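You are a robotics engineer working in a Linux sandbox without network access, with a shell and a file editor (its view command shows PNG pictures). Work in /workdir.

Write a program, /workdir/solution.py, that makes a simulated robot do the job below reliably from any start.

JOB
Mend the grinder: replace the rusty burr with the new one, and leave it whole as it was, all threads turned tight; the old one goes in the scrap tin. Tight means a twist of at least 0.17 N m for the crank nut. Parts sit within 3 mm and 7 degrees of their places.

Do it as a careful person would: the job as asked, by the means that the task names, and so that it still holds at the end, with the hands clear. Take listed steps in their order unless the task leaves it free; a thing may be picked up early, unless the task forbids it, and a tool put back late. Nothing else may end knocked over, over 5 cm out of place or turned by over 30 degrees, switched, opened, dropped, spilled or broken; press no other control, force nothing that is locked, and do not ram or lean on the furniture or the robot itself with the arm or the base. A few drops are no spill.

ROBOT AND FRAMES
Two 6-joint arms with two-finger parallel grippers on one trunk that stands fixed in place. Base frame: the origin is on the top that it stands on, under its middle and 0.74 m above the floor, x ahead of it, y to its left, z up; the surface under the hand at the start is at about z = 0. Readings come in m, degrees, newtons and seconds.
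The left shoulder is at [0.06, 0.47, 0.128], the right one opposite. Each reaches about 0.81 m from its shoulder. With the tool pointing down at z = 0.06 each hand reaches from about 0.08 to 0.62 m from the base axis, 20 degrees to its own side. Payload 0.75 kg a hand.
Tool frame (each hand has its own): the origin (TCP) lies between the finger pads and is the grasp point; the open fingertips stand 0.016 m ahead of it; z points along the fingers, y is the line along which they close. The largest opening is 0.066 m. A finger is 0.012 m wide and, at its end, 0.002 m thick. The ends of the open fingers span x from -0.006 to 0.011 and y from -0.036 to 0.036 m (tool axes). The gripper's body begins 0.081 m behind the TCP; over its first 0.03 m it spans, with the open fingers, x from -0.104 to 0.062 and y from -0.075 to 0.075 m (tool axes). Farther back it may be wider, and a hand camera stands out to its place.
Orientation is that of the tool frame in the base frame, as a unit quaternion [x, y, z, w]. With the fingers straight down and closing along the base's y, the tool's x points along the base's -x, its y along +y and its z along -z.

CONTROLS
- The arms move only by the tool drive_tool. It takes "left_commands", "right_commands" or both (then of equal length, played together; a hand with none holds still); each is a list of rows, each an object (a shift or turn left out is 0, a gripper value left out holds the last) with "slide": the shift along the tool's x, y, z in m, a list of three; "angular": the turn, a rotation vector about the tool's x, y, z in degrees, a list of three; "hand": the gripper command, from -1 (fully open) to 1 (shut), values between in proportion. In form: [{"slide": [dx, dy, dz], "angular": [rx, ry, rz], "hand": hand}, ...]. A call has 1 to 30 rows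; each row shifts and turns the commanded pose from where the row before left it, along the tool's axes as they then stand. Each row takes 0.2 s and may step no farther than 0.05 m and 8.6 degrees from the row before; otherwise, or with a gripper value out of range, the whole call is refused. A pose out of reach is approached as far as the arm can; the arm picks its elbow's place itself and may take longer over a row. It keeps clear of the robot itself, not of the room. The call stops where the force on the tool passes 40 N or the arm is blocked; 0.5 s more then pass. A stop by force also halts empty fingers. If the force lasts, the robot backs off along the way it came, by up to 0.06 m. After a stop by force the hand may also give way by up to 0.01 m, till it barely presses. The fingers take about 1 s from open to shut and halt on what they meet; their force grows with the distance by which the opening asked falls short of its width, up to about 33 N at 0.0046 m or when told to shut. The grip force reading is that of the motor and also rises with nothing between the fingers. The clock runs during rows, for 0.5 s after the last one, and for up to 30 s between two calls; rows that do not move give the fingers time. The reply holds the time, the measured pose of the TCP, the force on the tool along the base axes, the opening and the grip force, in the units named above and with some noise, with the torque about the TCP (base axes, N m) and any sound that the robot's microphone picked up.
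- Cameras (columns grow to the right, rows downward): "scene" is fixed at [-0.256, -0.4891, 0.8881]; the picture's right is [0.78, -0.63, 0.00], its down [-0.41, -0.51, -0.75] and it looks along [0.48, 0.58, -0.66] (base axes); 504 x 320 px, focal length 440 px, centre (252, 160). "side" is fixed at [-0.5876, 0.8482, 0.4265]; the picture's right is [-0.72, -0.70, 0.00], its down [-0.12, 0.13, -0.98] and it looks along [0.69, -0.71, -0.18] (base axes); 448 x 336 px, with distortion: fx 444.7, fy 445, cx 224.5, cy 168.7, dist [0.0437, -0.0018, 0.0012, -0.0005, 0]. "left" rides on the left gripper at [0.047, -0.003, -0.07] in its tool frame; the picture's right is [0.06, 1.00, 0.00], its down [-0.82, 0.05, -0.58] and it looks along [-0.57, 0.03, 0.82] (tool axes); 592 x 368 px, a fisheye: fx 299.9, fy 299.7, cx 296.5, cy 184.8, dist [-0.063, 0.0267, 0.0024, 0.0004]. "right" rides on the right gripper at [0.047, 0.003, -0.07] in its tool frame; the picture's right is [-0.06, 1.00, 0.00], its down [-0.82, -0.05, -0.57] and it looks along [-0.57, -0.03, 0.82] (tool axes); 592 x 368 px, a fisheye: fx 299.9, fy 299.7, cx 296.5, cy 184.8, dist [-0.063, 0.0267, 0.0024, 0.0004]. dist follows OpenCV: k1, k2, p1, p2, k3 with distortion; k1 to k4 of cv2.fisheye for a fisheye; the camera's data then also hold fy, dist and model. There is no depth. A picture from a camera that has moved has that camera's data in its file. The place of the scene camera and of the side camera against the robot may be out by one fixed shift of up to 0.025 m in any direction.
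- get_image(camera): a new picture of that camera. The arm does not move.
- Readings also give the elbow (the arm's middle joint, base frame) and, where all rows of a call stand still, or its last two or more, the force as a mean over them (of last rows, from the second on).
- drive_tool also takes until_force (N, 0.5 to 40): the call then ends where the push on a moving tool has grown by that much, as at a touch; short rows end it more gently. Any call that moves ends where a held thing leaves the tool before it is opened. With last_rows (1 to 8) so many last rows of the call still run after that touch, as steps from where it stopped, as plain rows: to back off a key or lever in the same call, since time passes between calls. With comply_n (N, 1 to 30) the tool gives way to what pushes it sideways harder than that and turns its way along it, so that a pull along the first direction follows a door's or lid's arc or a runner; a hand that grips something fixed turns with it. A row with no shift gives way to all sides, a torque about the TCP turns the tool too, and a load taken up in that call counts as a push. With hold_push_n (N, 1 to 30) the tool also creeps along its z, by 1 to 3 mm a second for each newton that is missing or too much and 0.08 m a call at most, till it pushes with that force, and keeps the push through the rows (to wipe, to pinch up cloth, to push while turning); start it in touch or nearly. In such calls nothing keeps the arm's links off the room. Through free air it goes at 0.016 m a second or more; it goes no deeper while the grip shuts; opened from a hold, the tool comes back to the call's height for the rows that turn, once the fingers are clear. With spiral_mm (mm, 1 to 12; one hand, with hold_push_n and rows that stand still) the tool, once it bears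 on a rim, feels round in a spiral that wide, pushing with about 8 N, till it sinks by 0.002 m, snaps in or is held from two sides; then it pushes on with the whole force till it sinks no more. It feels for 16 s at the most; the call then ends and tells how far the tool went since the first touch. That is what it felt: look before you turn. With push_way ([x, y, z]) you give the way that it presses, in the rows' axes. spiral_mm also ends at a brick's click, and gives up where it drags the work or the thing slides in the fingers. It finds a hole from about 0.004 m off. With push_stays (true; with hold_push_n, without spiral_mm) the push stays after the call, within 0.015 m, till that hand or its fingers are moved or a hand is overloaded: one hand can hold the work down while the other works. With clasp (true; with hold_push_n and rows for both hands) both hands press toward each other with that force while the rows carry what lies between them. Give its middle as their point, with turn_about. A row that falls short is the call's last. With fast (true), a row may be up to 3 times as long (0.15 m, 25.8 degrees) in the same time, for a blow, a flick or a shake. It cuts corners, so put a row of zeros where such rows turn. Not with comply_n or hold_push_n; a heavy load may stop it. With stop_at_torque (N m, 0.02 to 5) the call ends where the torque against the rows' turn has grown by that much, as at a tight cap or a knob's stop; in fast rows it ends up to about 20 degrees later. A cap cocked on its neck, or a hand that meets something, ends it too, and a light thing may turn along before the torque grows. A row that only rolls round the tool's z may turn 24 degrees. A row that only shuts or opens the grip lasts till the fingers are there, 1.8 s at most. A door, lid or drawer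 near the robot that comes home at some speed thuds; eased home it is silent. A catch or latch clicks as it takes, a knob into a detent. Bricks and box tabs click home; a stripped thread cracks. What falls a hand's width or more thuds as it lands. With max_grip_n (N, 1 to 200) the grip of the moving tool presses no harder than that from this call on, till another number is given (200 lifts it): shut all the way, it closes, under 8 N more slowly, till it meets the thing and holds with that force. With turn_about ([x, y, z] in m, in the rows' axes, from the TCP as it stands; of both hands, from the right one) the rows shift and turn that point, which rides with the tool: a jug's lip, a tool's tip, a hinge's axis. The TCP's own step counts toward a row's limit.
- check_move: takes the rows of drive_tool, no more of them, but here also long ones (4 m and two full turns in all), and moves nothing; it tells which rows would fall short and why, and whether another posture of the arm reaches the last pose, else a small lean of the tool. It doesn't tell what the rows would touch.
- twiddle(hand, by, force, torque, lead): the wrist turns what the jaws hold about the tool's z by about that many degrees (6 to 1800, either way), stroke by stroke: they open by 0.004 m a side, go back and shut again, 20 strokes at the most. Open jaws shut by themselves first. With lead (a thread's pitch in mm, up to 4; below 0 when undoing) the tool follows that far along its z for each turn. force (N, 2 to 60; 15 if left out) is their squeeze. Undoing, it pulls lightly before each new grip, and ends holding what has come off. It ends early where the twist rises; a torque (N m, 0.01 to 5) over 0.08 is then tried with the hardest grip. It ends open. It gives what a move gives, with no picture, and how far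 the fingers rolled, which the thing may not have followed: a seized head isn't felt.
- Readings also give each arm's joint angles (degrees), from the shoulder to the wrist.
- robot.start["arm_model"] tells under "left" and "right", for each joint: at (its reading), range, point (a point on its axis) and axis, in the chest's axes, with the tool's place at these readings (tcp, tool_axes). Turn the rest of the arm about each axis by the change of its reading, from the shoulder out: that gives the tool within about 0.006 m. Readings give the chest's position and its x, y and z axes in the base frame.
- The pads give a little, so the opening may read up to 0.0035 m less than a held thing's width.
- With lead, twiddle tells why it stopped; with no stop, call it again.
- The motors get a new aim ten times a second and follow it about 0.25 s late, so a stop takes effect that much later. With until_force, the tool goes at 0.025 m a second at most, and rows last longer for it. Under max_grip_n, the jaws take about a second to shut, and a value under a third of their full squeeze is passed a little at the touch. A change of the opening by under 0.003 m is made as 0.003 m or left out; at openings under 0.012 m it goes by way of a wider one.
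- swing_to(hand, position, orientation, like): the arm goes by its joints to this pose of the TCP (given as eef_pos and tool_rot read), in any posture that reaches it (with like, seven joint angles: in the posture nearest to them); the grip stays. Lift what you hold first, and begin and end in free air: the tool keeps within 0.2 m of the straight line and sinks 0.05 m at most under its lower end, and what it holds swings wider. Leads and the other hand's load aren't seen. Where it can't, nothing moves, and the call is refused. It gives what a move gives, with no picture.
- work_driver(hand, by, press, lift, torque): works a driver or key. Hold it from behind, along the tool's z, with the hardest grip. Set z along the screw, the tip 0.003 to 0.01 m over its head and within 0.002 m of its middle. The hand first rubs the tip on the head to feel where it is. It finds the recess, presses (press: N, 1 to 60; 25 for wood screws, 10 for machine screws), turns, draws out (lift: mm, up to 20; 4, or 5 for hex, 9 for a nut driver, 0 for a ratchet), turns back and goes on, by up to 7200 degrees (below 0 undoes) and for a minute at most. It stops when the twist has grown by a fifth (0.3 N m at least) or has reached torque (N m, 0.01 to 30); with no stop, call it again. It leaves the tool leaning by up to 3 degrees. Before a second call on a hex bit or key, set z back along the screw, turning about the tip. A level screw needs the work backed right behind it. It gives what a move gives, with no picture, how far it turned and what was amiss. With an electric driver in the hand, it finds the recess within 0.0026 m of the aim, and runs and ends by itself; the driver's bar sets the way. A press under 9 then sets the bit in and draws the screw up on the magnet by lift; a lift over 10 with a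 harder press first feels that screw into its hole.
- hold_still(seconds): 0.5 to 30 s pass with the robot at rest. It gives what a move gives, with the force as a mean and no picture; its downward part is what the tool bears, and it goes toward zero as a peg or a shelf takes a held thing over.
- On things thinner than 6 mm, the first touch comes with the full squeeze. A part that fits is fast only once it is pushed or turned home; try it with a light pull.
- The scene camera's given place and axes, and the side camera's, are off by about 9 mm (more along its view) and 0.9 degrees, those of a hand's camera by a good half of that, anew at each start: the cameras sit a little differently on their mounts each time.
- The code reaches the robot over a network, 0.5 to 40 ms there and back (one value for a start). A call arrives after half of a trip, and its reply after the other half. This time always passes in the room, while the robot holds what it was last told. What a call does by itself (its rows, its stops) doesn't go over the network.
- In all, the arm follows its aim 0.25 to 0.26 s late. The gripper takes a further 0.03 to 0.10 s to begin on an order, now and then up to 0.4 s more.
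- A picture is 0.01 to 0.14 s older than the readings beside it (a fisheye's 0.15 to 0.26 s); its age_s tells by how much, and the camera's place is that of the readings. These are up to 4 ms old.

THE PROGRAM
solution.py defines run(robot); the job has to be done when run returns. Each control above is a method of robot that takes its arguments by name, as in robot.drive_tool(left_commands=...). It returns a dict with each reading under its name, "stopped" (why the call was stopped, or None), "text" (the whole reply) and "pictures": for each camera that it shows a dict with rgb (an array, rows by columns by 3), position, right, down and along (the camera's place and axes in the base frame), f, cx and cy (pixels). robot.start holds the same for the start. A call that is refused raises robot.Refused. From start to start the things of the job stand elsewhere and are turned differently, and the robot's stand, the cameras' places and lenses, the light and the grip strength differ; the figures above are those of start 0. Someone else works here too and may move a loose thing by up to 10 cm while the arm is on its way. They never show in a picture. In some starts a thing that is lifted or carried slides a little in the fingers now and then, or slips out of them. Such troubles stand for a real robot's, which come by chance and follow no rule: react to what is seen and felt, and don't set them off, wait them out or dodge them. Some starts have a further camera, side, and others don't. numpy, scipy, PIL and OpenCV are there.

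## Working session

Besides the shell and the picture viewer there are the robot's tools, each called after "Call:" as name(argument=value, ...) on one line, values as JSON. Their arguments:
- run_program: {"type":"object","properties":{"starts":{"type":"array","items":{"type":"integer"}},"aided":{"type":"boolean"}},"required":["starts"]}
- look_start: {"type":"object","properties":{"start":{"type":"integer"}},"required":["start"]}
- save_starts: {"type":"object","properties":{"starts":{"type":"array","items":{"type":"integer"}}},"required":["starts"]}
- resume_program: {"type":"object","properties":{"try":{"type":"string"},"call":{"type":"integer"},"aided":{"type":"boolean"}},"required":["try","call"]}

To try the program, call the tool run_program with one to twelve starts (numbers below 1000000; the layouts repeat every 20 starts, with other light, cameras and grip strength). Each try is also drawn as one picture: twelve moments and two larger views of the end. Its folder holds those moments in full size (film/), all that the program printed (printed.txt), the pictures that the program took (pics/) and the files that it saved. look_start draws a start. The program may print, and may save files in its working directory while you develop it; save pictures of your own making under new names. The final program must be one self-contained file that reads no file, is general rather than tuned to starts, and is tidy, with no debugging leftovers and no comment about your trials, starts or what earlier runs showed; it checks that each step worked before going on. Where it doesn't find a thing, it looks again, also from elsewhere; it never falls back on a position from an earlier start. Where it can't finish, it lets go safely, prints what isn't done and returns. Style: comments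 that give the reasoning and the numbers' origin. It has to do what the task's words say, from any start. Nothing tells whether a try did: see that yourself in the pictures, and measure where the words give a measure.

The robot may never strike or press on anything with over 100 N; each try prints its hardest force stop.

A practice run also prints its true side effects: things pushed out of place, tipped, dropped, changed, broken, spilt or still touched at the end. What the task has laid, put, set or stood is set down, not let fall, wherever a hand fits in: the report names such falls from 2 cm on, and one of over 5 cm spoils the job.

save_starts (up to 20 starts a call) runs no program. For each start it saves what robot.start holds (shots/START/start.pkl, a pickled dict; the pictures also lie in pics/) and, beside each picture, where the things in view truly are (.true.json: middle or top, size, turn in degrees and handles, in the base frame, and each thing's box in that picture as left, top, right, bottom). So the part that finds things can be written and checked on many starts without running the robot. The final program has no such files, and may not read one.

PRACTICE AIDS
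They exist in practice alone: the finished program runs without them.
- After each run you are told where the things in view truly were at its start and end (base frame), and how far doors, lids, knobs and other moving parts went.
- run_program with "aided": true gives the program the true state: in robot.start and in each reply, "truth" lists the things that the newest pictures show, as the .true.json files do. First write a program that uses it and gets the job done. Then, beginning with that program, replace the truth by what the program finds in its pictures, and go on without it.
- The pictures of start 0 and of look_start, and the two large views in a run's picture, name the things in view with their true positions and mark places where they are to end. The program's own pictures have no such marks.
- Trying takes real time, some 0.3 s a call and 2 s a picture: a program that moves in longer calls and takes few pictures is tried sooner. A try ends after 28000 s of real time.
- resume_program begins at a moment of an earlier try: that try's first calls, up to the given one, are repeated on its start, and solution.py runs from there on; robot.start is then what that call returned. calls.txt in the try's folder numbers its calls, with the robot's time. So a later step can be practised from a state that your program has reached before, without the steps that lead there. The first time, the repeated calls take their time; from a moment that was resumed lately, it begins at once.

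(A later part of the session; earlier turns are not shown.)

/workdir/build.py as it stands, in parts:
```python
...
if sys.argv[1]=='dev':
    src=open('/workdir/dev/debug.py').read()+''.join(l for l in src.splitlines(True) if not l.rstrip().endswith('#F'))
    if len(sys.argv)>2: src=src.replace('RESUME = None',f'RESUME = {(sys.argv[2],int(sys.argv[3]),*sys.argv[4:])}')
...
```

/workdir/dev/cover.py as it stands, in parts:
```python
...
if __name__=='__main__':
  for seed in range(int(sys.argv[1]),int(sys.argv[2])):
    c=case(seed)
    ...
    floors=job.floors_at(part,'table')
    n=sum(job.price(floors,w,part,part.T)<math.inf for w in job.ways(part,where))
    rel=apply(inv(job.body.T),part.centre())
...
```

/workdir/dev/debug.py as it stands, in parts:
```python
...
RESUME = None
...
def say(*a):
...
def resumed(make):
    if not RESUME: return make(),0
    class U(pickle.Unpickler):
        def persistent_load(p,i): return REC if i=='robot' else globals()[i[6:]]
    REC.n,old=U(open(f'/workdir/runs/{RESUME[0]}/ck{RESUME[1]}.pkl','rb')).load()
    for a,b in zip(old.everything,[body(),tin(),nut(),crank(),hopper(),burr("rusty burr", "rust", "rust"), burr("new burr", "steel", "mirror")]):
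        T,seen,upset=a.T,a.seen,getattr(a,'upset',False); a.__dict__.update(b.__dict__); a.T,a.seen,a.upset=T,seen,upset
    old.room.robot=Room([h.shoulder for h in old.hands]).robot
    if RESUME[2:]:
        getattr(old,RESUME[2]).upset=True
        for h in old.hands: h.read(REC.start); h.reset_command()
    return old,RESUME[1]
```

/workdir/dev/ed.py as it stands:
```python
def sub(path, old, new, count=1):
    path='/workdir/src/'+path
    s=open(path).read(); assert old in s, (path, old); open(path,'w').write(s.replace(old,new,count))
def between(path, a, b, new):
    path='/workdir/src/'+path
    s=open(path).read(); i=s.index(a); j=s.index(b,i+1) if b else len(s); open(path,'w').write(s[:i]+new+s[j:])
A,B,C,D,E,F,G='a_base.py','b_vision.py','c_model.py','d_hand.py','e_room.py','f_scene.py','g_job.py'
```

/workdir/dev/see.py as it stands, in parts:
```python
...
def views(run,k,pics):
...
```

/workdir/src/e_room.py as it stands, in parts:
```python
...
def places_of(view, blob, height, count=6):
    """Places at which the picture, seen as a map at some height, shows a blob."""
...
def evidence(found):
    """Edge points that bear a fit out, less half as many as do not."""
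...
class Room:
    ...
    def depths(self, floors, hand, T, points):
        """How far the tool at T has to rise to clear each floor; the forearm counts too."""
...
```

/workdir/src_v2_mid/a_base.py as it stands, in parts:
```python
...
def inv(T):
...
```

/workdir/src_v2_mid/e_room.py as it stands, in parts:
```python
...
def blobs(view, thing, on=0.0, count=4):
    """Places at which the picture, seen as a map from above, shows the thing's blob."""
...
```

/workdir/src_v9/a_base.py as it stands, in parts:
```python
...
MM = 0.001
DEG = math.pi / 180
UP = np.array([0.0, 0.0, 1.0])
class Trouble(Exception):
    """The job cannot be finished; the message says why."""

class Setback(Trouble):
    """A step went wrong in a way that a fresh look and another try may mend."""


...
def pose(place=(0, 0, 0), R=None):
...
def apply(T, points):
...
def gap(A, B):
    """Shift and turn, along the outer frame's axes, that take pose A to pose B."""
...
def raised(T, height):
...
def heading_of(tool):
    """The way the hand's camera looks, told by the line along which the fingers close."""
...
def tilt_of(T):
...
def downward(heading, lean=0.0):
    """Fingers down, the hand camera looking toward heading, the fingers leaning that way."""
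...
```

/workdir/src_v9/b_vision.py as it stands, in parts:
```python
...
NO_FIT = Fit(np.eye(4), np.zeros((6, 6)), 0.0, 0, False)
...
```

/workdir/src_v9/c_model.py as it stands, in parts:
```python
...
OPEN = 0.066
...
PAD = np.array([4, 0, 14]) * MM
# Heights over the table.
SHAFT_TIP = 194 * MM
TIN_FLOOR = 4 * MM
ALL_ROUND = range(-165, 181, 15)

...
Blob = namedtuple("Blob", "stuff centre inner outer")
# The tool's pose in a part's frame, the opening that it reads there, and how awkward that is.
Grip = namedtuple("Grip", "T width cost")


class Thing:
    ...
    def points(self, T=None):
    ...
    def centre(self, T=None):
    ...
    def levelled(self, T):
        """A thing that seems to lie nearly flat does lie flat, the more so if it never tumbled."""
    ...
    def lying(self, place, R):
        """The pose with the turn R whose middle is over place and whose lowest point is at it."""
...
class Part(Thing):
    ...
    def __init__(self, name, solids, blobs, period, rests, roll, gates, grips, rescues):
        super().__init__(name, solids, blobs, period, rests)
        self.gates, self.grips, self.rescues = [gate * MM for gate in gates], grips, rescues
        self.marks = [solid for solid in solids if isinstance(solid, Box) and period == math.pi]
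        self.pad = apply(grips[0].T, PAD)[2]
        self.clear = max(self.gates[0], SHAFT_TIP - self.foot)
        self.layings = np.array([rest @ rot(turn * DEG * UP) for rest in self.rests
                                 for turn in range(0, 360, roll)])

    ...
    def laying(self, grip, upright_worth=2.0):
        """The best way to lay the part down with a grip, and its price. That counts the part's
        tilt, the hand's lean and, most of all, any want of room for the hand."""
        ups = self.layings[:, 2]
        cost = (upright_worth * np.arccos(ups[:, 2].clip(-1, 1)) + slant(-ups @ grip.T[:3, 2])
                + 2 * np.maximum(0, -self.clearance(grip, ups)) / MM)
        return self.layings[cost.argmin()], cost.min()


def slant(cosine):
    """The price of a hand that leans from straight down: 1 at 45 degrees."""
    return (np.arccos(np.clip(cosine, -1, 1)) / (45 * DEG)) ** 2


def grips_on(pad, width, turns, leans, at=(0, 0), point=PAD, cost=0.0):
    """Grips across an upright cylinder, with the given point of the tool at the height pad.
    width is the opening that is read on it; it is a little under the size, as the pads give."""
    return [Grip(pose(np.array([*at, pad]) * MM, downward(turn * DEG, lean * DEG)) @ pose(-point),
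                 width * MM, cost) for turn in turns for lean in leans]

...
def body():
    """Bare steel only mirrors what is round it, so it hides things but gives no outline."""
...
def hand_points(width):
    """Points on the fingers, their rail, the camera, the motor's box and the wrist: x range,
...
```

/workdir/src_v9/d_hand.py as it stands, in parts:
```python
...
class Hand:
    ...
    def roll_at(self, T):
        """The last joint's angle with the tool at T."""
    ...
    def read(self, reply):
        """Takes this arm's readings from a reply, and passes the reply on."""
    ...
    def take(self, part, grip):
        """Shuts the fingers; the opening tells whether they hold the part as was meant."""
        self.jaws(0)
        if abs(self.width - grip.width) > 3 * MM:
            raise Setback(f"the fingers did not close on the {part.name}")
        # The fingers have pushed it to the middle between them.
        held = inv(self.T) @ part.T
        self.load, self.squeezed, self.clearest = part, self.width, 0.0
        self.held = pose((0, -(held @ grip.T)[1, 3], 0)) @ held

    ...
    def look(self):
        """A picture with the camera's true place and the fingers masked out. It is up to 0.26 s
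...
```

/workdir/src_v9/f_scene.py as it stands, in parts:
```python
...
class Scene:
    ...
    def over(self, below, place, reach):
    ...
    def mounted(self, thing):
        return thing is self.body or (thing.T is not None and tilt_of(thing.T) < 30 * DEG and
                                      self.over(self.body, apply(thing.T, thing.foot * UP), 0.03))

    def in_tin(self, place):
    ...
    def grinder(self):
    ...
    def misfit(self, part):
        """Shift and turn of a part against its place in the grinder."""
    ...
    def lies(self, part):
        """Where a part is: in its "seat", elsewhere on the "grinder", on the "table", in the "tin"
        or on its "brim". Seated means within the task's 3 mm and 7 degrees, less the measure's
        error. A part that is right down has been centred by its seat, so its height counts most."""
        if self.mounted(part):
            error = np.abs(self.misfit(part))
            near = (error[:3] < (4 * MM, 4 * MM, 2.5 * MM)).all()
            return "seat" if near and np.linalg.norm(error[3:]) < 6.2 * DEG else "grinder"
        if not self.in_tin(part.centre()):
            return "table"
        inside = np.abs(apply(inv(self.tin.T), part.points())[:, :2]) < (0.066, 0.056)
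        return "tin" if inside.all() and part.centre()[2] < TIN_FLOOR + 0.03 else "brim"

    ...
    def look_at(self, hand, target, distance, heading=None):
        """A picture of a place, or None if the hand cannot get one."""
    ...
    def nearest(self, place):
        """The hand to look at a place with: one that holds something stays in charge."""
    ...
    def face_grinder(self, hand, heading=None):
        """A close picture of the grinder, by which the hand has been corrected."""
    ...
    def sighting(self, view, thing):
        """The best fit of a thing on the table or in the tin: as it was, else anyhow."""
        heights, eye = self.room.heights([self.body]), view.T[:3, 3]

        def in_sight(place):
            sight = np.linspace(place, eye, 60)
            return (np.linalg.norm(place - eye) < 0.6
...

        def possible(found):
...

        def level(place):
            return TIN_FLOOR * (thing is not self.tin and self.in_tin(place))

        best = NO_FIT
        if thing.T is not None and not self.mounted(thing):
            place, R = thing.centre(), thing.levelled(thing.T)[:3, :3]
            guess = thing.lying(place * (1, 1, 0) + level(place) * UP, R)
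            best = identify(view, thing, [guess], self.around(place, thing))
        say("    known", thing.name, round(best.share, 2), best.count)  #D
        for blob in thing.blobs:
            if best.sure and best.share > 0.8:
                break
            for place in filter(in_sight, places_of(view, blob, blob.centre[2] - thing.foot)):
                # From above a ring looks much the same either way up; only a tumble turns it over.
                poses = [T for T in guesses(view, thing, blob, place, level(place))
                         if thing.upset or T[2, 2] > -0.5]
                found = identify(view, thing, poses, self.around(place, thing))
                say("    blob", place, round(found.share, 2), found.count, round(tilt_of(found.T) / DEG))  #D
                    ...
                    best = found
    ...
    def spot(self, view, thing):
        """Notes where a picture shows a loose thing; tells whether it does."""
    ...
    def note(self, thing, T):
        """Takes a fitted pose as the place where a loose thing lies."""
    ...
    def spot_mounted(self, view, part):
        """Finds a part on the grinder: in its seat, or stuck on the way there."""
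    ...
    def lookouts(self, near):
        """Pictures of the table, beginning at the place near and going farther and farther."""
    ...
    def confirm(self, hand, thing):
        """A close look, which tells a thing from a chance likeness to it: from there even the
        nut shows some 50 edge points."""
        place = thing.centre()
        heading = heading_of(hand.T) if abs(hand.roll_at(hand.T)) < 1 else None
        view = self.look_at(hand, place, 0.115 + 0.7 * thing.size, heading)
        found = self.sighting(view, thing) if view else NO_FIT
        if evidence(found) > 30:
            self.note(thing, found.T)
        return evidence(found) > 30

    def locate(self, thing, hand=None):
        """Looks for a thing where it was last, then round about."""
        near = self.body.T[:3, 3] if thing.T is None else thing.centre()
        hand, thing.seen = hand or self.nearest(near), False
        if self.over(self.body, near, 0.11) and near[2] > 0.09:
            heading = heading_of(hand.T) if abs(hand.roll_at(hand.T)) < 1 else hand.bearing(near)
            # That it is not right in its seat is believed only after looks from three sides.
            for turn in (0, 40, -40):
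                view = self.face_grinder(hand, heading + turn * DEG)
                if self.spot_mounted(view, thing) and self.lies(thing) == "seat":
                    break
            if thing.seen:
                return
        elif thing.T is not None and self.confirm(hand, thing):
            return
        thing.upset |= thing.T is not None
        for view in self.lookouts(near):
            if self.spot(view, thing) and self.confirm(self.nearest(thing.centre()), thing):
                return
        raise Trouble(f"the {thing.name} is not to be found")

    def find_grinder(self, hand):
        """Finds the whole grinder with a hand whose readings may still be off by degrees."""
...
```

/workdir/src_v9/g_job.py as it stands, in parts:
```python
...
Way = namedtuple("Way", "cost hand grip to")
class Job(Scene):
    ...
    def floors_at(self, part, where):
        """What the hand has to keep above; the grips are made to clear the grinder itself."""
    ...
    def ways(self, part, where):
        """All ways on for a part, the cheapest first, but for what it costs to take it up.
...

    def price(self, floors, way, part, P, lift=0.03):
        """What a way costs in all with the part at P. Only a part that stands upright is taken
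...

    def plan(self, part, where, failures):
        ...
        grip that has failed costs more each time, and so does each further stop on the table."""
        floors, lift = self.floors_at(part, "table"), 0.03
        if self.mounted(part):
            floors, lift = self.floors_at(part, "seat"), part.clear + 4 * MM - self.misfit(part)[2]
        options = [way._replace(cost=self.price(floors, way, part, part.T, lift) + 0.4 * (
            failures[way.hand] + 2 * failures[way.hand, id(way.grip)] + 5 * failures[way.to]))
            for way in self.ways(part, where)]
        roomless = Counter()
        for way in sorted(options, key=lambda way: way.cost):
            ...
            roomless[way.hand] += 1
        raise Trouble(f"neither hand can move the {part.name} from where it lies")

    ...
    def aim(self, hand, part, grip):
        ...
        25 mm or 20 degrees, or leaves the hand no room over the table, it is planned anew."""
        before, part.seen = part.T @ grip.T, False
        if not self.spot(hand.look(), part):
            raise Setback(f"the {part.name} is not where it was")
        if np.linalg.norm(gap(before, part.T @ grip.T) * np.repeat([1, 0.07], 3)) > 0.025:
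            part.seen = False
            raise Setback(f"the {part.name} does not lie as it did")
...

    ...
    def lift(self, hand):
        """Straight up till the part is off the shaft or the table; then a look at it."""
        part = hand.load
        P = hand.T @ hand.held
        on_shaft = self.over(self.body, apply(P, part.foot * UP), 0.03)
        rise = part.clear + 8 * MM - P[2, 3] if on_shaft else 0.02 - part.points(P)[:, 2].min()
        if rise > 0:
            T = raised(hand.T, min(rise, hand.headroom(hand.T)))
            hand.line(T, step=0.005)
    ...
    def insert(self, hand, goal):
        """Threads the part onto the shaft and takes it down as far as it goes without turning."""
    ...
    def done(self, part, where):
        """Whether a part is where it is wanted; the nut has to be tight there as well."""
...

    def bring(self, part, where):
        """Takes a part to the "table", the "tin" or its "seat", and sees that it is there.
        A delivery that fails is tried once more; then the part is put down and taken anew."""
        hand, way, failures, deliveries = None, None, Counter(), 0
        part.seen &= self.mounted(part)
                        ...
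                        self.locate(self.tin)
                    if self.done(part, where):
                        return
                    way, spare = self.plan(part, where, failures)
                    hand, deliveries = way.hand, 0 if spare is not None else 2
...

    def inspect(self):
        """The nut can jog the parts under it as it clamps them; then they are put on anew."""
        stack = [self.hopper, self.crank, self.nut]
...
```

View /workdir/v/a.png

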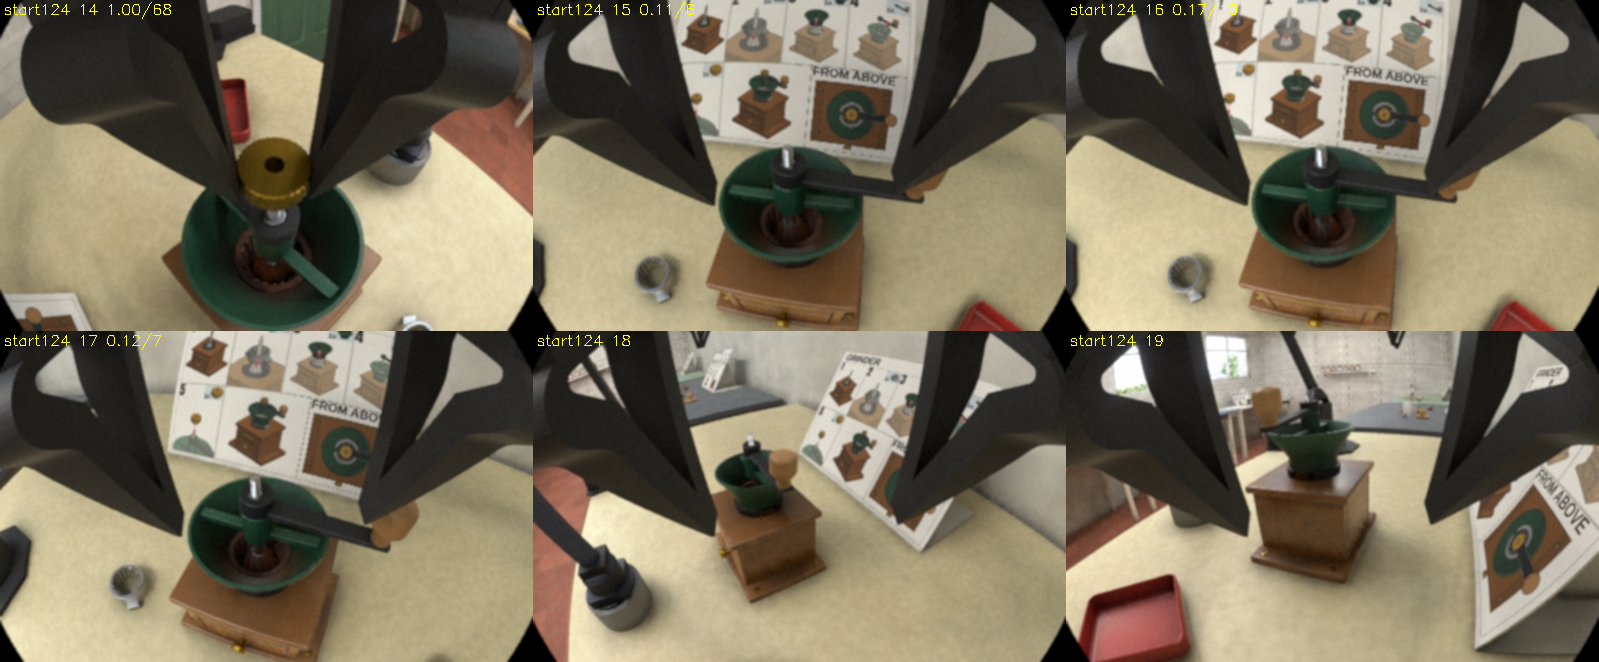

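```bash
cd /workdir && python3 - <<'E'
import sys; sys.path.insert(0,'dev')
from ed import *
sub(A,'''class Setback(Trouble):''','''class Lost(Trouble):
    """A thing is not to be found, or lies where no hand can get at it."""


class Setback(Trouble):''')
sub(C,'''SHAFT_TIP = 194 * MM
''','''SHAFT_TIP = 194 * MM
DECK = 97 * MM
''')
sub(F,'''        return thing is self.body or (thing.T is not None and tilt_of(thing.T) < 30 * DEG and
                                      self.over(self.body, apply(thing.T, thing.foot * UP), 0.03))
''','''        """Whether a thing is on the shaft; no part's hole lets it stray by a fifth of its size."""
        return thing is self.body or (
            thing.T is not None and tilt_of(thing.T) < 30 * DEG
            and self.over(self.body, apply(thing.T, thing.foot * UP), thing.size / 5))

    def on_deck(self, place):
        return place[2] > DECK and self.over(self.body, place, 0.06)
''')
sub(F,'''        if not self.in_tin(part.centre()):
            return "table"
''','''        if not self.in_tin(part.centre()):
            return "grinder" if self.on_deck(part.centre()) else "table"
''')
sub(F,'''        """The best fit of a thing on the table or in the tin: as it was, else anyhow."""''','''        """The best fit of a loose thing: as it was, else anyhow. It may lie on the table, in the
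        tin or, after a tumble, on top of the grinder."""''')
sub(F,'''        def level(place):
            return TIN_FLOOR * (thing is not self.tin and self.in_tin(place))

        best = NO_FIT
        if thing.T is not None and not self.mounted(thing):
            place, R = thing.centre(), thing.levelled(thing.T)[:3, :3]
            guess = thing.lying(place * (1, 1, 0) + level(place) * UP, R)
''','''        def level(place):
            if self.on_deck(place):
                return self.old.hull[:, 2].max() if self.over(self.body, place, 0.025) else DECK
            return TIN_FLOOR * (thing is not self.tin and self.in_tin(place))

        def places(blob):
            height = blob.centre[2] - thing.foot
            yield from filter(in_sight, places_of(view, blob, height))
            if thing.upset:
                yield from filter(self.on_deck, places_of(view, blob, DECK + 0.01 + height))

        best = NO_FIT
        if thing.T is not None and not self.mounted(thing):
            place, R = thing.centre(), thing.levelled(thing.T)[:3, :3]
            guess = thing.lying(place * (1, 1, 0) + level(place) * UP, R)
            guess = thing.T if thing.seen_on_deck else guess
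''')
sub(F,'''            guess = thing.T if thing.seen_on_deck else guess
''','')
sub(F,'''            for place in filter(in_sight, places_of(view, blob, blob.centre[2] - thing.foot)):
''','''            for place in places(blob):
''')
sub(F,'''            # That it is not right in its seat is believed only after looks from three sides.
            for turn in (0, 40, -40):
                view = self.face_grinder(hand, heading + turn * DEG)
                if self.spot_mounted(view, thing) and self.lies(thing) == "seat":
                    break
            if thing.seen:
                return
        elif thing.T is not None and self.confirm(hand, thing):
            return
        thing.upset |= thing.T is not None
        for view in self.lookouts(near):
            if self.spot(view, thing) and self.confirm(self.nearest(thing.centre()), thing):
                return
        raise Trouble(f"the {thing.name} is not to be found")
''','''            # That it is not right in its seat is believed only after looks from three sides.
            for turn in (0, 40, -40):
                views.append(self.face_grinder(hand, heading + turn * DEG))
                if self.spot_mounted(views[-1], thing) and self.lies(thing) == "seat":
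                    break
            if thing.seen:
                return
        elif thing.T is not None and self.confirm(hand, thing):
            return
        thing.upset |= thing.T is not None
        for view in itertools.chain(views, self.lookouts(near)):
            if self.spot(view, thing) and self.confirm(self.nearest(thing.centre()), thing):
                return
        thing.seen = False
        raise Lost(f"the {thing.name} is not to be found")
''')
sub(F,'''        hand, thing.seen = hand or self.nearest(near), False
''','''        hand, views, thing.seen = hand or self.nearest(near), [], False
''')
sub(G,'''        raise Trouble(f"neither hand can move''','''        raise Lost(f"neither hand can move''')
sub(G,'''        """Straight up till the part is off the shaft or the table; then a look at it."""
        part = hand.load
        P = hand.T @ hand.held
        on_shaft = self.over(self.body, apply(P, part.foot * UP), 0.03)
        rise = part.clear + 8 * MM - P[2, 3] if on_shaft else 0.02 - part.points(P)[:, 2].min()
        if rise > 0:
''','''        """Straight up till the part is off the grinder or the table; then a look at it."""
        part = hand.load
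        P = hand.T @ hand.held
        clear = 0.02
        if self.on_deck(part.centre(P)):
            clear = part.foot + part.clear + 8 * MM
        rise = clear - part.points(P)[:, 2].min()
        if rise > 0:
''')
sub(G,'''    def bring(self, part, where):
        """Takes a part to the "table", the "tin" or its "seat", and sees that it is there.
        A delivery that fails is tried once more; then the part is put down and taken anew."""
''','''    def bring(self, part, where, stops=0):
        """Takes a part to the "table", the "tin" or its "seat", and sees that it is there; on the
        way it is laid on the table at least so many times as stops says.
        A delivery that fails is tried once more; then the part is put down and taken anew."""
''')
sub(G,'''                    if self.done(part, where):
                        return
                    way, spare''','''                    if self.done(part, where) and failures["table"] >= stops:
                        return
                    way, spare''')
sub(G,'''    def inspect(self):
''','''    def bring_out(self, part, where):
        """The nut or the crank may fall into the hopper, or too close under it for a hand. Then
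        the parts in the way come off first, and it is laid in the open."""
        try:
            self.bring(part, where)
        except Lost as lost:
            if part.seen and self.mounted(part):
                raise
            print(f"Opening the grinder to get at it: {lost}.")
            say("SETBACK opening", lost)  #D
            if not part.seen:
                part.T = raised(self.body.T, DECK - part.foot)
            below = [self.crank, self.hopper][part is self.crank:]
            for other in below:
                self.bring(other, "table")
            part.seen = False
            self.bring(part, "table", stops=1)
            for other in below[::-1] + [part] if where == "seat" else ():
                self.bring(other, "seat")

    def inspect(self):
''')
for p,w in (('nut','table'),('crank','table'),('crank','seat'),('nut','seat')):
    sub(G,f'lambda: self.bring(self.{p}, "{w}")',f'lambda: self.bring_out(self.{p}, "{w}")')
E
grep -n "def lift" -A16 src/g_job.py; tail -3 runs/039_start124/calls.txt; python3 build.py dev 039_start124 1 nut
```

```text
219:    def lift(self, hand):
220-        """Straight up till the part is off the grinder or the table; then a look at it."""
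221-        part = hand.load
222-        P = hand.T @ hand.held
223-        clear = 0.02
224-        if self.on_deck(part.centre(P)):
225-            clear = part.foot + part.clear + 8 * MM
226-        rise = clear - part.points(P)[:, 2].min()
227-        if rise > 0:
228-            T = raised(hand.T, min(rise, hand.headroom(hand.T)))
229-            hand.line(T, step=0.005)
230-            hand.settle(T, within=1.5 * MM, tries=3)
231-        self.weigh(hand, hand.look())
232-
233-    # ------------------------------------------------------------ putting
234-
235-    def height(self, hand, T):
179 380.6 s get_image
180 384.9 s drive_tool
181 388.9 s drive_tool
2283 lines
```

```bash
cd /workdir && python3 - <<'E'
import sys; sys.path.insert(0,'dev')
from ed import *
sub(G,'''        clear = 0.02
        if self.on_deck(part.centre(P)):
            clear = part.foot + part.clear + 8 * MM
''','''        clear = SHAFT_TIP + 8 * MM if self.on_deck(part.centre(P)) else 0.02
''')
sub(C,"self.clear = max(self.gates[0], SHAFT_TIP - self.foot)","self.clear = SHAFT_TIP - self.foot")
s=open('dev/debug.py').read()
s=s.replace("getattr(old,RESUME[2]).upset=True\n","getattr(old,RESUME[2]).upset=True; getattr(old,RESUME[2]).seen=False\n")
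open('dev/debug.py','w').write(s)
E
python3 build.py dev 039_start124 1 nut
```

```text
2281 lines
```

Call:
resume_program(try="039_start124", call=181, aided=true)

```text
start 124: the program ran to its end; ended at 864 s after 245 calls; force stops 0; side effects: none; picture: runs/040_start124/film.png
truly, at the start (base frame, m): new burr middle [0.196, 0.165, 0.011], turned -137.0 degrees; grinder hopper middle [0.245, 0.0, 0.138], turned -90.0 degrees; grinder crank middle [0.245, -0.042, 0.189], turned -90.0 degrees; crank nut middle [0.245, 0.0, 0.188], turned -90.0 degrees; rusty burr middle [0.245, 0.0, 0.108], turned -90.0 degrees; scrap tin top [0.132, -0.24, 0.004], turned -128.0 degrees; grinder drawer middle [0.227, 0.0, 0.028], slid to 0.0 (shut 0.0, open 0.065); scrap tin middle [0.132, -0.24, 0.013], turned -128.0 degrees; leaflet middle [0.551, 0.066, 0.133], turned -92.0 degrees
truly, at the end (base frame, m): new burr middle [0.196, 0.165, 0.011], turned -137.0 degrees; grinder hopper middle [0.291, -0.339, 0.031], turned -151.0 degrees; grinder crank middle [0.351, -0.181, 0.02], turned -135.0 degrees; crank nut middle [0.261, -0.002, 0.128], turned 67.0 degrees; rusty burr middle [0.245, 0.0, 0.108], turned -90.0 degrees; scrap tin top [0.132, -0.24, 0.004], turned -128.0 degrees; scrap tin middle [0.132, -0.24, 0.013], turned -128.0 degrees
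truly, parts that move: grinder drawer slides from 0 (shut) to 65 (open) mm: 0 at the start, 0 to 0 on the way, 0 at the end
Opening the grinder to get at it: the crank nut is not to be found.
Trying again: the crank nut does not lie as it did.
Trying again: the crank nut does not lie as it did.
Stopped: neither hand can move the crank nut from where it lies. Not done: take the crank nut off; take the crank off; take the hopper off; put the rusty burr in the tin; seat the new burr; put the hopper back; put the crank back; screw the crank nut tight; see that all is in its place.
```

```bash
cd /workdir && awk '/opening/{s=1} s' runs/040_start124/out.txt | grep -v creep | cut -c1-175 | tail -95
```

```text
[136 p26 615s] SETBACK opening the crank nut is not to be found
[136 p26 615s] plan crank table right 3.24 turn 90 lean 12 table 0
[140 p27 623s] parking crank [ 0.35 -0.18  0.02] 45 0.86 0.86
[144 p28 628s]   calibrate right [ 0.51 -1.15 -0.73 -0.21 -0.2   0.16] 0.81 223
[147 p29 633s]   calibrate right [ 0.78 -0.4   0.78 -0.58 -0.53 -0.42] 0.86 147
[150 p29 636s]   at grip [ 0.11  0.19 -0.54 -0.11  0.22 -0.14]
[154 p30 640s]   weigh crank [-0.48  0.08 -1.53  0.05 -4.67  0.45] 0.74 63
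[157 p31 648s]   weigh crank [-0.75 -0.06  0.93  0.03 -1.91 -0.14] 1.0 86
[168 p31 657s]   down [ 0.41  0.74  1.67  0.52 -0.09  0.06] [-1.8 -0.7 11.1]
[174 p32 664s]     known crank 0.91 77
[174 p32 664s]   note crank at [ 350.7 -179.9   18.7] yaw -44.9 tilt 0.0 | truth@174 [ 351. -181.   20.] yaw -45.0 tilt 0
[174 p32 664s] plan hopper table right 3.45 turn 90 lean 12 table 0
[177 p33 669s] parking hopper [ 0.29 -0.34  0.03] 29 1.48 1.48
[181 p34 675s]   calibrate right [ 0.93 -0.24  0.41 -0.47 -0.5   0.01] 0.89 274
[184 p35 679s]   calibrate right [-0.64 -0.3  -0.29 -0.05 -0.07 -0.55] 0.84 198
[188 p35 683s]   at grip [-0.32 -0.05  0.19 -0.11  0.13 -0.03]
[192 p36 690s]   weigh hopper [-0.2  -0.11 -0.19  0.41  0.33  0.37] 0.76 246
[196 p37 700s]   weigh hopper [ 0.05 -0.01 -0.02 -0.14  0.   -0.01] 0.8 259
[206 p37 708s]   down [ 1.97  0.62 -0.59  0.1  -0.61 -0.38] [-2.1 -3.  13.8]
[212 p38 715s]     known hopper 0.89 185
[212 p38 715s]   note hopper at [ 292.  -337.9   29.7] yaw -60.0 tilt 0.0 | truth@212 [ 291. -339.   31.] yaw -61.0 tilt 0
[215 p39 721s]   calibrate right [-2.06  1.27 -0.1   0.13  0.97  0.15] 0.88 192
[218 p40 725s]   calibrate right [ 1.57 -1.03 -0.2  -0.53 -0.35 -0.13] 0.88 182
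[221 p41 732s]   calibrate right [-1.21  3.49 -0.16  0.74  0.45  0.03] 0.9 192
[221 p41 732s]     known crank nut 0.0 0
[221 p41 732s]     blob [ 0.26 -0.    0.12] 0.79 23 180
[221 p41 732s]   note crank nut at [259.   -0.1 125.9] yaw -167.5 tilt 180.0 | truth@221 [261.  -2. 128.] yaw 157.0 tilt 70
[224 p42 738s]     known crank nut 0.51 23
[224 p42 738s]     blob [0.26 0.   0.12] 0.64 37 43
[224 p42 738s]     known crank nut 0.78 28
[224 p42 738s]     blob [0.26 0.   0.12] 0.84 38 172
[224 p42 738s]   note crank nut at [256.7   1.7 124.5] yaw 34.0 tilt 172.0 | truth@224 [261.  -2. 128.] yaw 157.0 tilt 70
[228 p43 751s]     known crank nut 0.97 32
[228 p43 751s]   note crank nut at [264.3  -2.1 123.8] yaw -119.0 tilt 180.0 | truth@228 [261.  -2. 128.] yaw 157.0 tilt 70
[228 p43 751s] plan crank nut table left 17.43 turn -120 lean 165 table 180
[231 p44 761s] parking crank nut [0.39 0.12 0.01] -47 16.16 16.16
[235 p45 768s]     known crank nut 0.58 34
[235 p45 768s]     blob [ 0.25 -0.    0.12] 0.74 35 61
[235 p45 768s]   note crank nut at [260.2  -2.7 128.6] yaw -90.8 tilt 61.1 | truth@235 [261.  -2. 128.] yaw 157.0 tilt 70
[235 p45 768s] SETBACK the crank nut does not lie as it did
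[241 p46 778s]   calibrate left [ 2.12  0.52  0.82  0.25 -0.14  0.15] 0.88 185
[244 p47 783s]   calibrate left [-0.9  -0.71  0.13  0.01  0.14 -0.09] 0.9 214
[247 p48 789s]   calibrate left [ 2.49  0.24  0.3   0.2  -0.32 -0.  ] 0.9 199
[247 p48 789s]     known crank nut 0.94 34
[247 p48 789s]   note crank nut at [257.8  -2.9 128.4] yaw -93.0 tilt 68.2 | truth@247 [261.  -2. 128.] yaw 157.0 tilt 70
[251 p49 801s]     known crank nut 0.64 21
[251 p49 801s]     blob [ 0.4  -0.02  0.01] 0.0 0 0
[251 p49 801s]     blob [ 0.41 -0.02  0.01] 0.0 0 0
[251 p49 801s]     blob [ 0.43 -0.02  0.01] 0.0 0 0
[251 p49 801s]     blob [ 0.27 -0.01  0.12] 0.57 8 180
[251 p49 801s]     blob [0.27 0.02 0.12] 0.41 7 90
[251 p49 801s]     known crank nut 0.9 27
[251 p49 801s]   note crank nut at [258.2  -2.3 128.3] yaw -88.5 tilt 68.3 | truth@251 [261.  -2. 128.] yaw 157.0 tilt 70
[254 p50 808s]     known crank nut 0.71 40
[254 p50 808s]     blob [0.26 0.   0.12] 0.58 31 0
[254 p50 808s]   note crank nut at [258.6  -6.4 127.4] yaw -90.1 tilt 68.4 | truth@254 [261.  -2. 128.] yaw 157.0 tilt 70
[254 p50 808s] plan crank nut table right 7.44 turn 75 lean 60 table 43
[257 p51 817s] parking crank nut [ 0.43 -0.24  0.01] -28 7.81 7.81
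[261 p52 823s]     known crank nut 0.48 16
[261 p52 823s]     blob [ 0.26 -0.    0.12] 0.61 19 90
[261 p52 823s]     blob [0.27 0.01 0.12] 0.62 23 43
[261 p52 823s]     blob [ 0.26 -0.02  0.12] 0.28 14 88
[261 p52 823s]   note crank nut at [253.8  -1.8 126.4] yaw -61.8 tilt 43.1 | truth@261 [261.  -2. 128.] yaw 157.0 tilt 70
[261 p52 823s] SETBACK the crank nut does not lie as it did
[267 p53 834s]   calibrate right [ 1.34 -3.09 -0.21 -0.75 -0.5  -0.15] 0.91 184
[270 p54 838s]   calibrate right [ 1.86 -0.1  -0.67 -0.26 -0.57 -0.26] 0.77 148
[273 p55 844s]   calibrate right [-3.21  0.83  0.29  0.05  0.86  0.28] 0.87 201
[273 p55 844s]     known crank nut 0.82 32
[273 p55 844s]   note crank nut at [254.9   0.8 127.1] yaw -60.4 tilt 48.7 | truth@273 [261.  -2. 128.] yaw 157.0 tilt 70
[277 p56 857s]     known crank nut 0.76 37
[277 p56 857s]     blob [ 0.26 -0.    0.12] 0.8 36 180
[277 p56 857s]   note crank nut at [254.9  -1.3 124.1] yaw -59.5 tilt 32.5 | truth@277 [261.  -2. 128.] yaw 157.0 tilt 70
[277 p56 857s] STOPPED neither hand can move the crank nut from where it lies
[278 p56 864s] END 9 863.6
```

```bash
cd /workdir && python3 dev/zoom.py 040_start124:39,40,41,42,43,45,48,49,50,52,55,56 "crank nut" 100; cat dev/zoom.py | head -20
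```

```text
"""zoom.py run pics name [half]: crops round the best fit of a thing"""
import sys; sys.path.insert(0,'/workdir/dev')
from load import *
ims=[]
name=sys.argv[2]; S=int(sys.argv[3]) if len(sys.argv)>3 else 400
for spec in sys.argv[1].split('+'):
    run,idx=spec.split(':'); P=pictures(run); F=list(stream(f'/workdir/runs/{run}/fits.pkl'))
    for i in map(int,idx.split(',')):
        fs=[f for f in F if f['pic']==i and f['name']==name and len(f['px'])]
        if not fs: print('none',i); continue
        f=max(fs,key=lambda f:f['count']*(1.5-0.5/max(f['share'],.01))); v=View(P[i][0])
        lo,hi=f['px'].min(0),f['px'].max(0); px=(lo+hi)/2; half=(hi-lo).max()*0.65+4; s=S/2/half
        M=np.array([[-s,0,S/2+s*px[0]],[0,-s,S/2+s*px[1]]])
        im=cv2.warpAffine(np.ascontiguousarray(P[i][0]['rgb'][:,:,::-1]),M,(S,S),flags=cv2.INTER_CUBIC)
        for u,g in zip(f['px'],f['good']): cv2.circle(im,tuple(np.round((M@np.r_[u,1])*8).astype(int)),10,(255,255,0) if g else (255,0,255),-1,cv2.LINE_AA,3)
        cv2.putText(im,f"{run[4:]} {i} {f['share']:.2f}/{f['count']}",(3,14),0,0.5,(0,255,255),1); ims.append(im)
grid(ims,1600//S,'/workdir/v/a.png')
```

View /workdir/v/a.png

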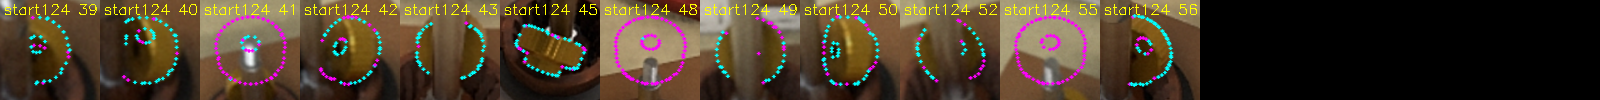

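```bash
cd /workdir && python3 dev/full.py 040_start124:39,40,42,43,45,48,49,50,56 "crank nut" 0.9 none
```

```text
(no output)
```

View /workdir/v/a.png

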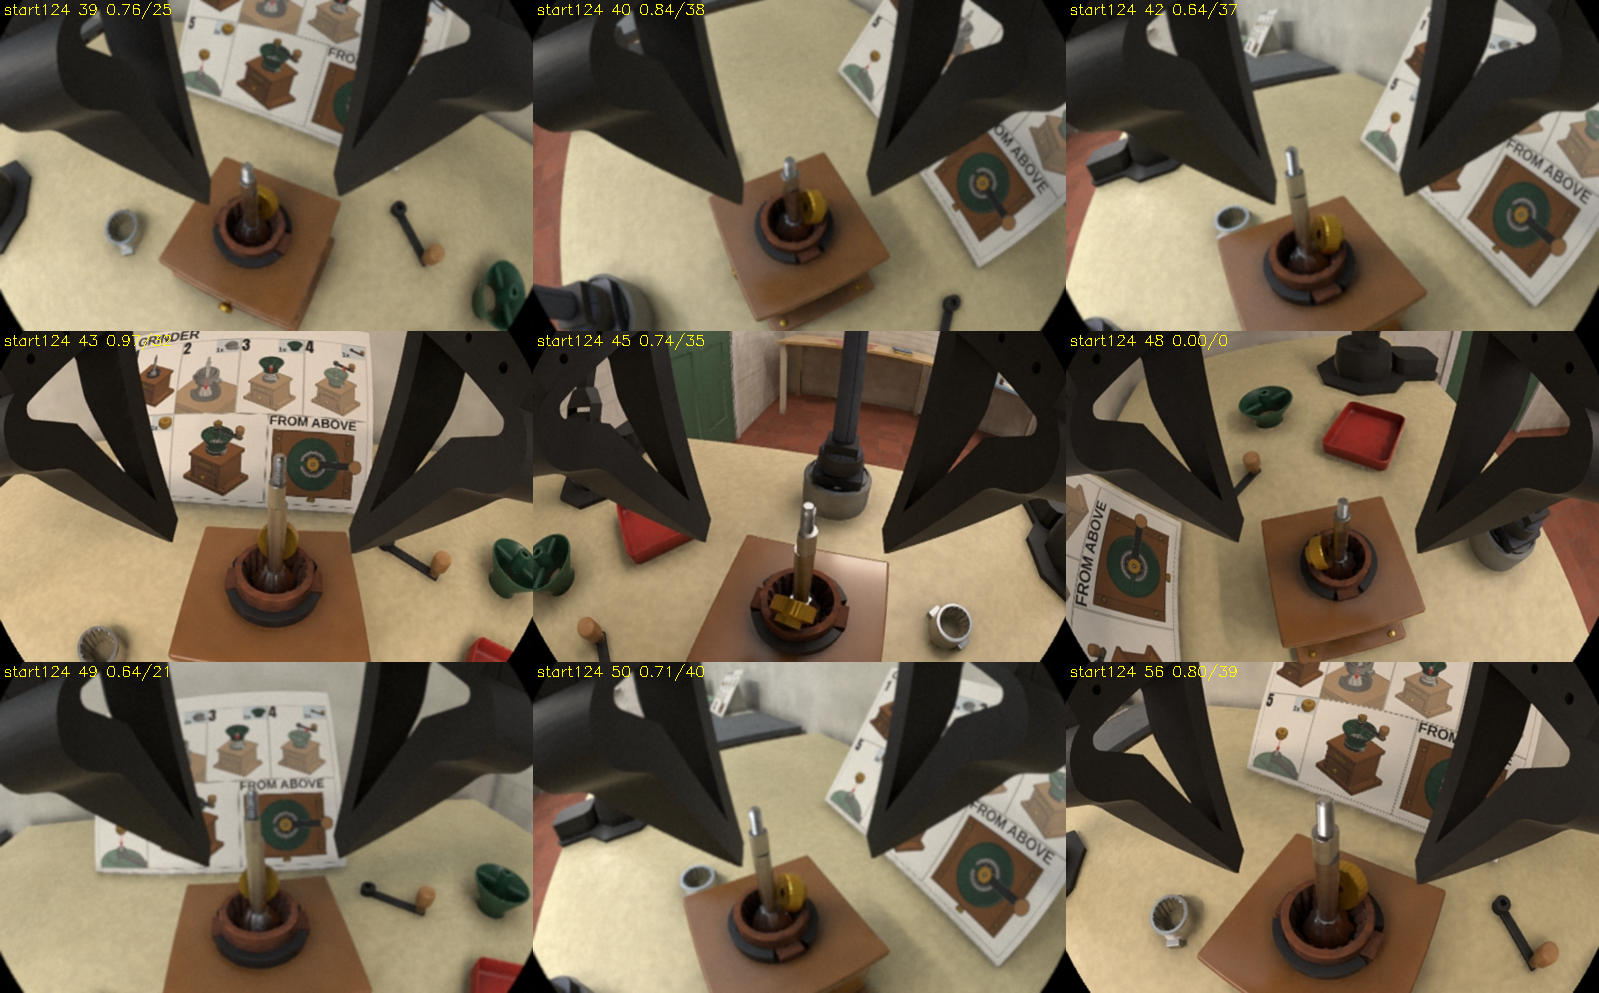

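```bash
cd /workdir && python3 - <<'E'
import sys; sys.path.insert(0,'dev')
from ed import *
sub(C,'''# The tool's pose in a part's frame, the opening that it reads there, and how awkward that is.
Grip = namedtuple("Grip", "T width cost")''','''# The tool's pose in a part's frame, the opening that it reads there, and how awkward that is.
# A rough grip only gets hold of the part somehow, and may turn it as the fingers shut.
Grip = namedtuple("Grip", "T width cost rough", defaults=[False])''')
sub(C,'''        return self.layings[cost.argmin()], cost.min()
''','''        return self.layings[cost.argmin()], cost.min()

    def rough_grips(self):
        """Grips from all sides on the part as it lies. The narrowest turn it least."""
        middle = apply(self.T, self.blobs[0].centre)
        for turn, lean, up in itertools.product(ALL_ROUND, range(-45, 46, 15), (0, 3 * MM)):
            R = downward(turn * DEG, lean * DEG)
            x, y, _ = ((self.points() - middle) @ R).T
            low, high = np.percentile(y[np.abs(x) < 0.015], (0, 100))
            T = pose(middle + R[:, 1] * (low + high) / 2 + up * UP, R) @ pose(-PAD)
            if high - low < OPEN - 0.01:
                yield Grip(inv(self.T) @ T, high - low, 50 * (high - low) + 200 * up, True)
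''')
sub(D,'''        if abs(self.width - grip.width) > 3 * MM:
''','''        if self.width < 6 * MM or abs(self.width - grip.width) > 3 * MM and not grip.rough:
''')
sub(F,'''        heading = heading_of(hand.T) if abs(hand.roll_at(hand.T)) < 1 else None
        view = self.look_at(hand, place, 0.115 + 0.7 * thing.size, heading)
        found = self.sighting(view, thing) if view else NO_FIT
        if evidence(found) > 30:
            self.note(thing, found.T)
        return evidence(found) > 30
''','''        heading = heading_of(hand.T) if abs(hand.roll_at(hand.T)) < 1 else None
        if self.on_deck(place):
            heading = math.atan2(*(self.body.centre() - place)[1::-1])
        view = self.look_at(hand, place, 0.115 + 0.7 * thing.size, heading)
        found = self.sighting(view, thing) if view else NO_FIT
        if evidence(found) > 25:
            self.note(thing, found.T)
        return evidence(found) > 25
''')
sub(F,'''        nut shows some 50 edge points."""''','''        nut shows some 50 edge points. On the grinder, the shaft is kept behind the thing."""''')
sub(G,'''    def price(self, floors, way, part, P, lift=0.03):''','''    def rough_ways(self, floors, part):
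        """Ways that only lay a fallen part in the open. On the table they are the last resort;
        on the grinder it is half hidden, so that an exact grip could not be aimed."""
        base = 0 if self.on_deck(part.centre()) else 15
        return [Way(base + grip.cost, hand, grip, "table")
                for grip in part.rough_grips() for hand in self.hands
                if self.room.depths(floors, hand, part.T @ grip.T, hand_points(grip.width))[0] < 0]

    def price(self, floors, way, part, P, lift=0.03):''')
sub(G,'''        floors, lift = self.floors_at(part, "table"), 0.03
        if self.mounted(part):
            floors, lift = self.floors_at(part, "seat"), part.clear + 4 * MM - self.misfit(part)[2]
''','''        floors, lift, ways = self.floors_at(part, "table"), 0.03, self.ways(part, where)
        if self.mounted(part):
            floors, lift = self.floors_at(part, "seat"), part.clear + 4 * MM - self.misfit(part)[2]
        elif part.upset:
            ways += self.rough_ways(floors, part)
''')
sub(G,'''            for way in self.ways(part, where)]
        roomless''','''            for way in ways]
        roomless''')
sub(G,'''        before, part.seen = part.T @ grip.T, False
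        if not self.spot(hand.look(), part):
            raise Setback(f"the {part.name} is not where it was")
        if np.linalg.norm(gap(before, part.T @ grip.T) * np.repeat([1, 0.07], 3)) > 0.025:
''','''        was, part.seen = part.T, False
        if not self.spot(hand.look(), part):
            raise Setback(f"the {part.name} is not where it was")
        if grip.rough:
            middle = part.blobs[0].centre
            part.T = pose(apply(part.T, middle) - apply(was, middle)) @ was
        if np.linalg.norm(gap(was @ grip.T, part.T @ grip.T) * np.repeat([1, 0.07], 3)) > 0.025:
''')
E
python3 - <<'E'
s=open('/workdir/dev/cover.py').read()
s=s.replace("for w in job.ways(part,where))","for w in job.ways(part,where)+job.rough_ways(floors,part))\n    if not n and part in (job.nut,job.crank):\n        for o in (job.crank,job.hopper):\n            if o is not part: o.T=pose((0,0.6,-0.1))@o.T\n        floors=job.floors_at(part,'table'); n=-sum(job.price(floors,w,part,part.T)<math.inf for w in job.ways(part,where)+job.rough_ways(floors,part))")
s=s.replace("for seed in range(int(sys.argv[1]),int(sys.argv[2])):","for seed in (range(int(sys.argv[1]),int(sys.argv[2])) if sys.argv[2:] else map(int,open('/tmp/none.txt'))):")
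open('/workdir/dev/cover.py','w').write(s)
E
python3 dev/cover.py > /tmp/e.txt; grep -c OK /tmp/e.txt; grep NONE /tmp/e.txt; tail -2 runs/040_start124/calls.txt; grep -n "checkpoint" runs/040_start124/out.txt
```

```text
41
12 NONE 0 new burr k 5 lay 5 at [0.39 0.05] rel [ 0.1  -0.01] tilt 180 0s
30 NONE 0 crank nut k 1 lay 3 at [0.07 0.07] rel [-0.12 -0.04] tilt 43 1s
35 NONE 0 crank nut k 1 lay 10 at [ 0.09 -0.  ] rel [-0.15  0.  ] tilt 43 1s
60 NONE 0 crank k 2 lay 6 at [0.31 0.08] rel [0.12 0.03] tilt 132 0s
92 NONE 0 rusty burr k 4 lay 5 at [0.4  0.05] rel [ 0.11 -0.  ] tilt 90 1s
93 NONE 0 crank nut k 8 lay 8 at [0.37 0.17] rel [0.08 0.07] tilt 0 1s
98 NONE 0 hopper k 3 lay 15 at [0.44 0.02] rel [ 0.14 -0.03] tilt 64 0s
112 NONE 0 crank k 2 lay 5 at [0.42 0.06] rel [0.13 0.  ] tilt 132 0s
123 NONE 0 crank nut k 1 lay 12 at [0.41 0.03] rel [0.12 0.03] tilt 90 1s
172 NONE 0 hopper k 3 lay 5 at [0.41 0.07] rel [0.12 0.02] tilt 64 0s
200 NONE 0 crank nut k 1 lay 6 at [0.29 0.01] rel [ 0.09 -0.04] tilt 180 1s
214 NONE 0 crank nut k 1 lay 9 at [0.12 0.03] rel [-0.13  0.04] tilt 180 1s
273 NONE 0 crank k 2 lay 8 at [0.39 0.04] rel [ 0.09 -0.06] tilt 162 0s
280 NONE 0 rusty burr k 4 lay 6 at [ 0.09 -0.03] rel [-0.11 -0.09] tilt 90 2s
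293 NONE 0 crank nut k 1 lay 8 at [0.39 0.13] rel [0.1  0.03] tilt 90 1s
327 NONE 0 rusty burr k 4 lay 0 at [ 0.33 -0.06] rel [ 0.09 -0.16] tilt 180 2s
333 NONE 0 hopper k 3 lay 8 at [0.38 0.  ] rel [ 0.09 -0.1 ] tilt 64 0s
339 NONE 0 crank nut k 1 lay 16 at [0.41 0.04] rel [ 0.11 -0.01] tilt 180 1s
343 NONE 0 crank nut k 1 lay 12 at [0.41 0.06] rel [0.13 0.06] tilt 0 1s
356 NONE 0 crank nut k 1 lay 13 at [0.11 0.01] rel [-0.14  0.01] tilt 0 1s
363 NONE 0 crank nut k 1 lay 12 at [ 0.37 -0.04] rel [ 0.08 -0.03] tilt 180 1s
365 NONE 0 crank nut k 1 lay 18 at [0.38 0.04] rel [ 0.08 -0.11] tilt 180 1s
399 NONE 0 crank nut k 8 lay 16 at [0.42 0.08] rel [0.12 0.03] tilt 90 1s
425 856.9 s get_image
426 863.6 s drive_tool
2:[35 p0 390s] checkpoint 1 call 35
```

```bash
cd /workdir && python3 build.py dev 039_start124 1 nut
```

```text
2308 lines
```

Call:
resume_program(try="039_start124", call=181, aided=true)

```text
start 124: the program ran to its end; ended at 1314 s after 627 calls; force stops 0; side effects: none; picture: runs/041_start124/film.png
truly, at the start (base frame, m): new burr middle [0.196, 0.165, 0.011], turned -137.0 degrees; grinder hopper middle [0.245, 0.0, 0.138], turned -90.0 degrees; grinder crank middle [0.245, -0.042, 0.189], turned -90.0 degrees; crank nut middle [0.245, 0.0, 0.188], turned -90.0 degrees; rusty burr middle [0.245, 0.0, 0.108], turned -90.0 degrees; scrap tin top [0.132, -0.24, 0.004], turned -128.0 degrees; grinder drawer middle [0.227, 0.0, 0.028], slid to 0.0 (shut 0.0, open 0.065); scrap tin middle [0.132, -0.24, 0.013], turned -128.0 degrees; leaflet middle [0.551, 0.066, 0.133], turned -92.0 degrees
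truly, at the end (base frame, m): new burr middle [0.246, -0.001, 0.108], turned -90.0 degrees; grinder hopper middle [0.245, 0.0, 0.138], turned -91.0 degrees; grinder crank middle [0.245, -0.042, 0.189], turned -91.0 degrees; crank nut middle [0.245, 0.0, 0.189], turned 76.0 degrees; rusty burr middle [0.131, -0.241, 0.015], turned -120.0 degrees; scrap tin top [0.132, -0.24, 0.004], turned -128.0 degrees; scrap tin middle [0.132, -0.24, 0.013], turned -128.0 degrees
truly, parts that move: grinder drawer slides from 0 (shut) to 65 (open) mm: 0 at the start, 0 to 0 on the way, 0 at the end
Opening the grinder to get at it: neither hand can move the crank nut from where it lies.
The grinder is mended; its crank nut is turned to 0.28 N m.
```

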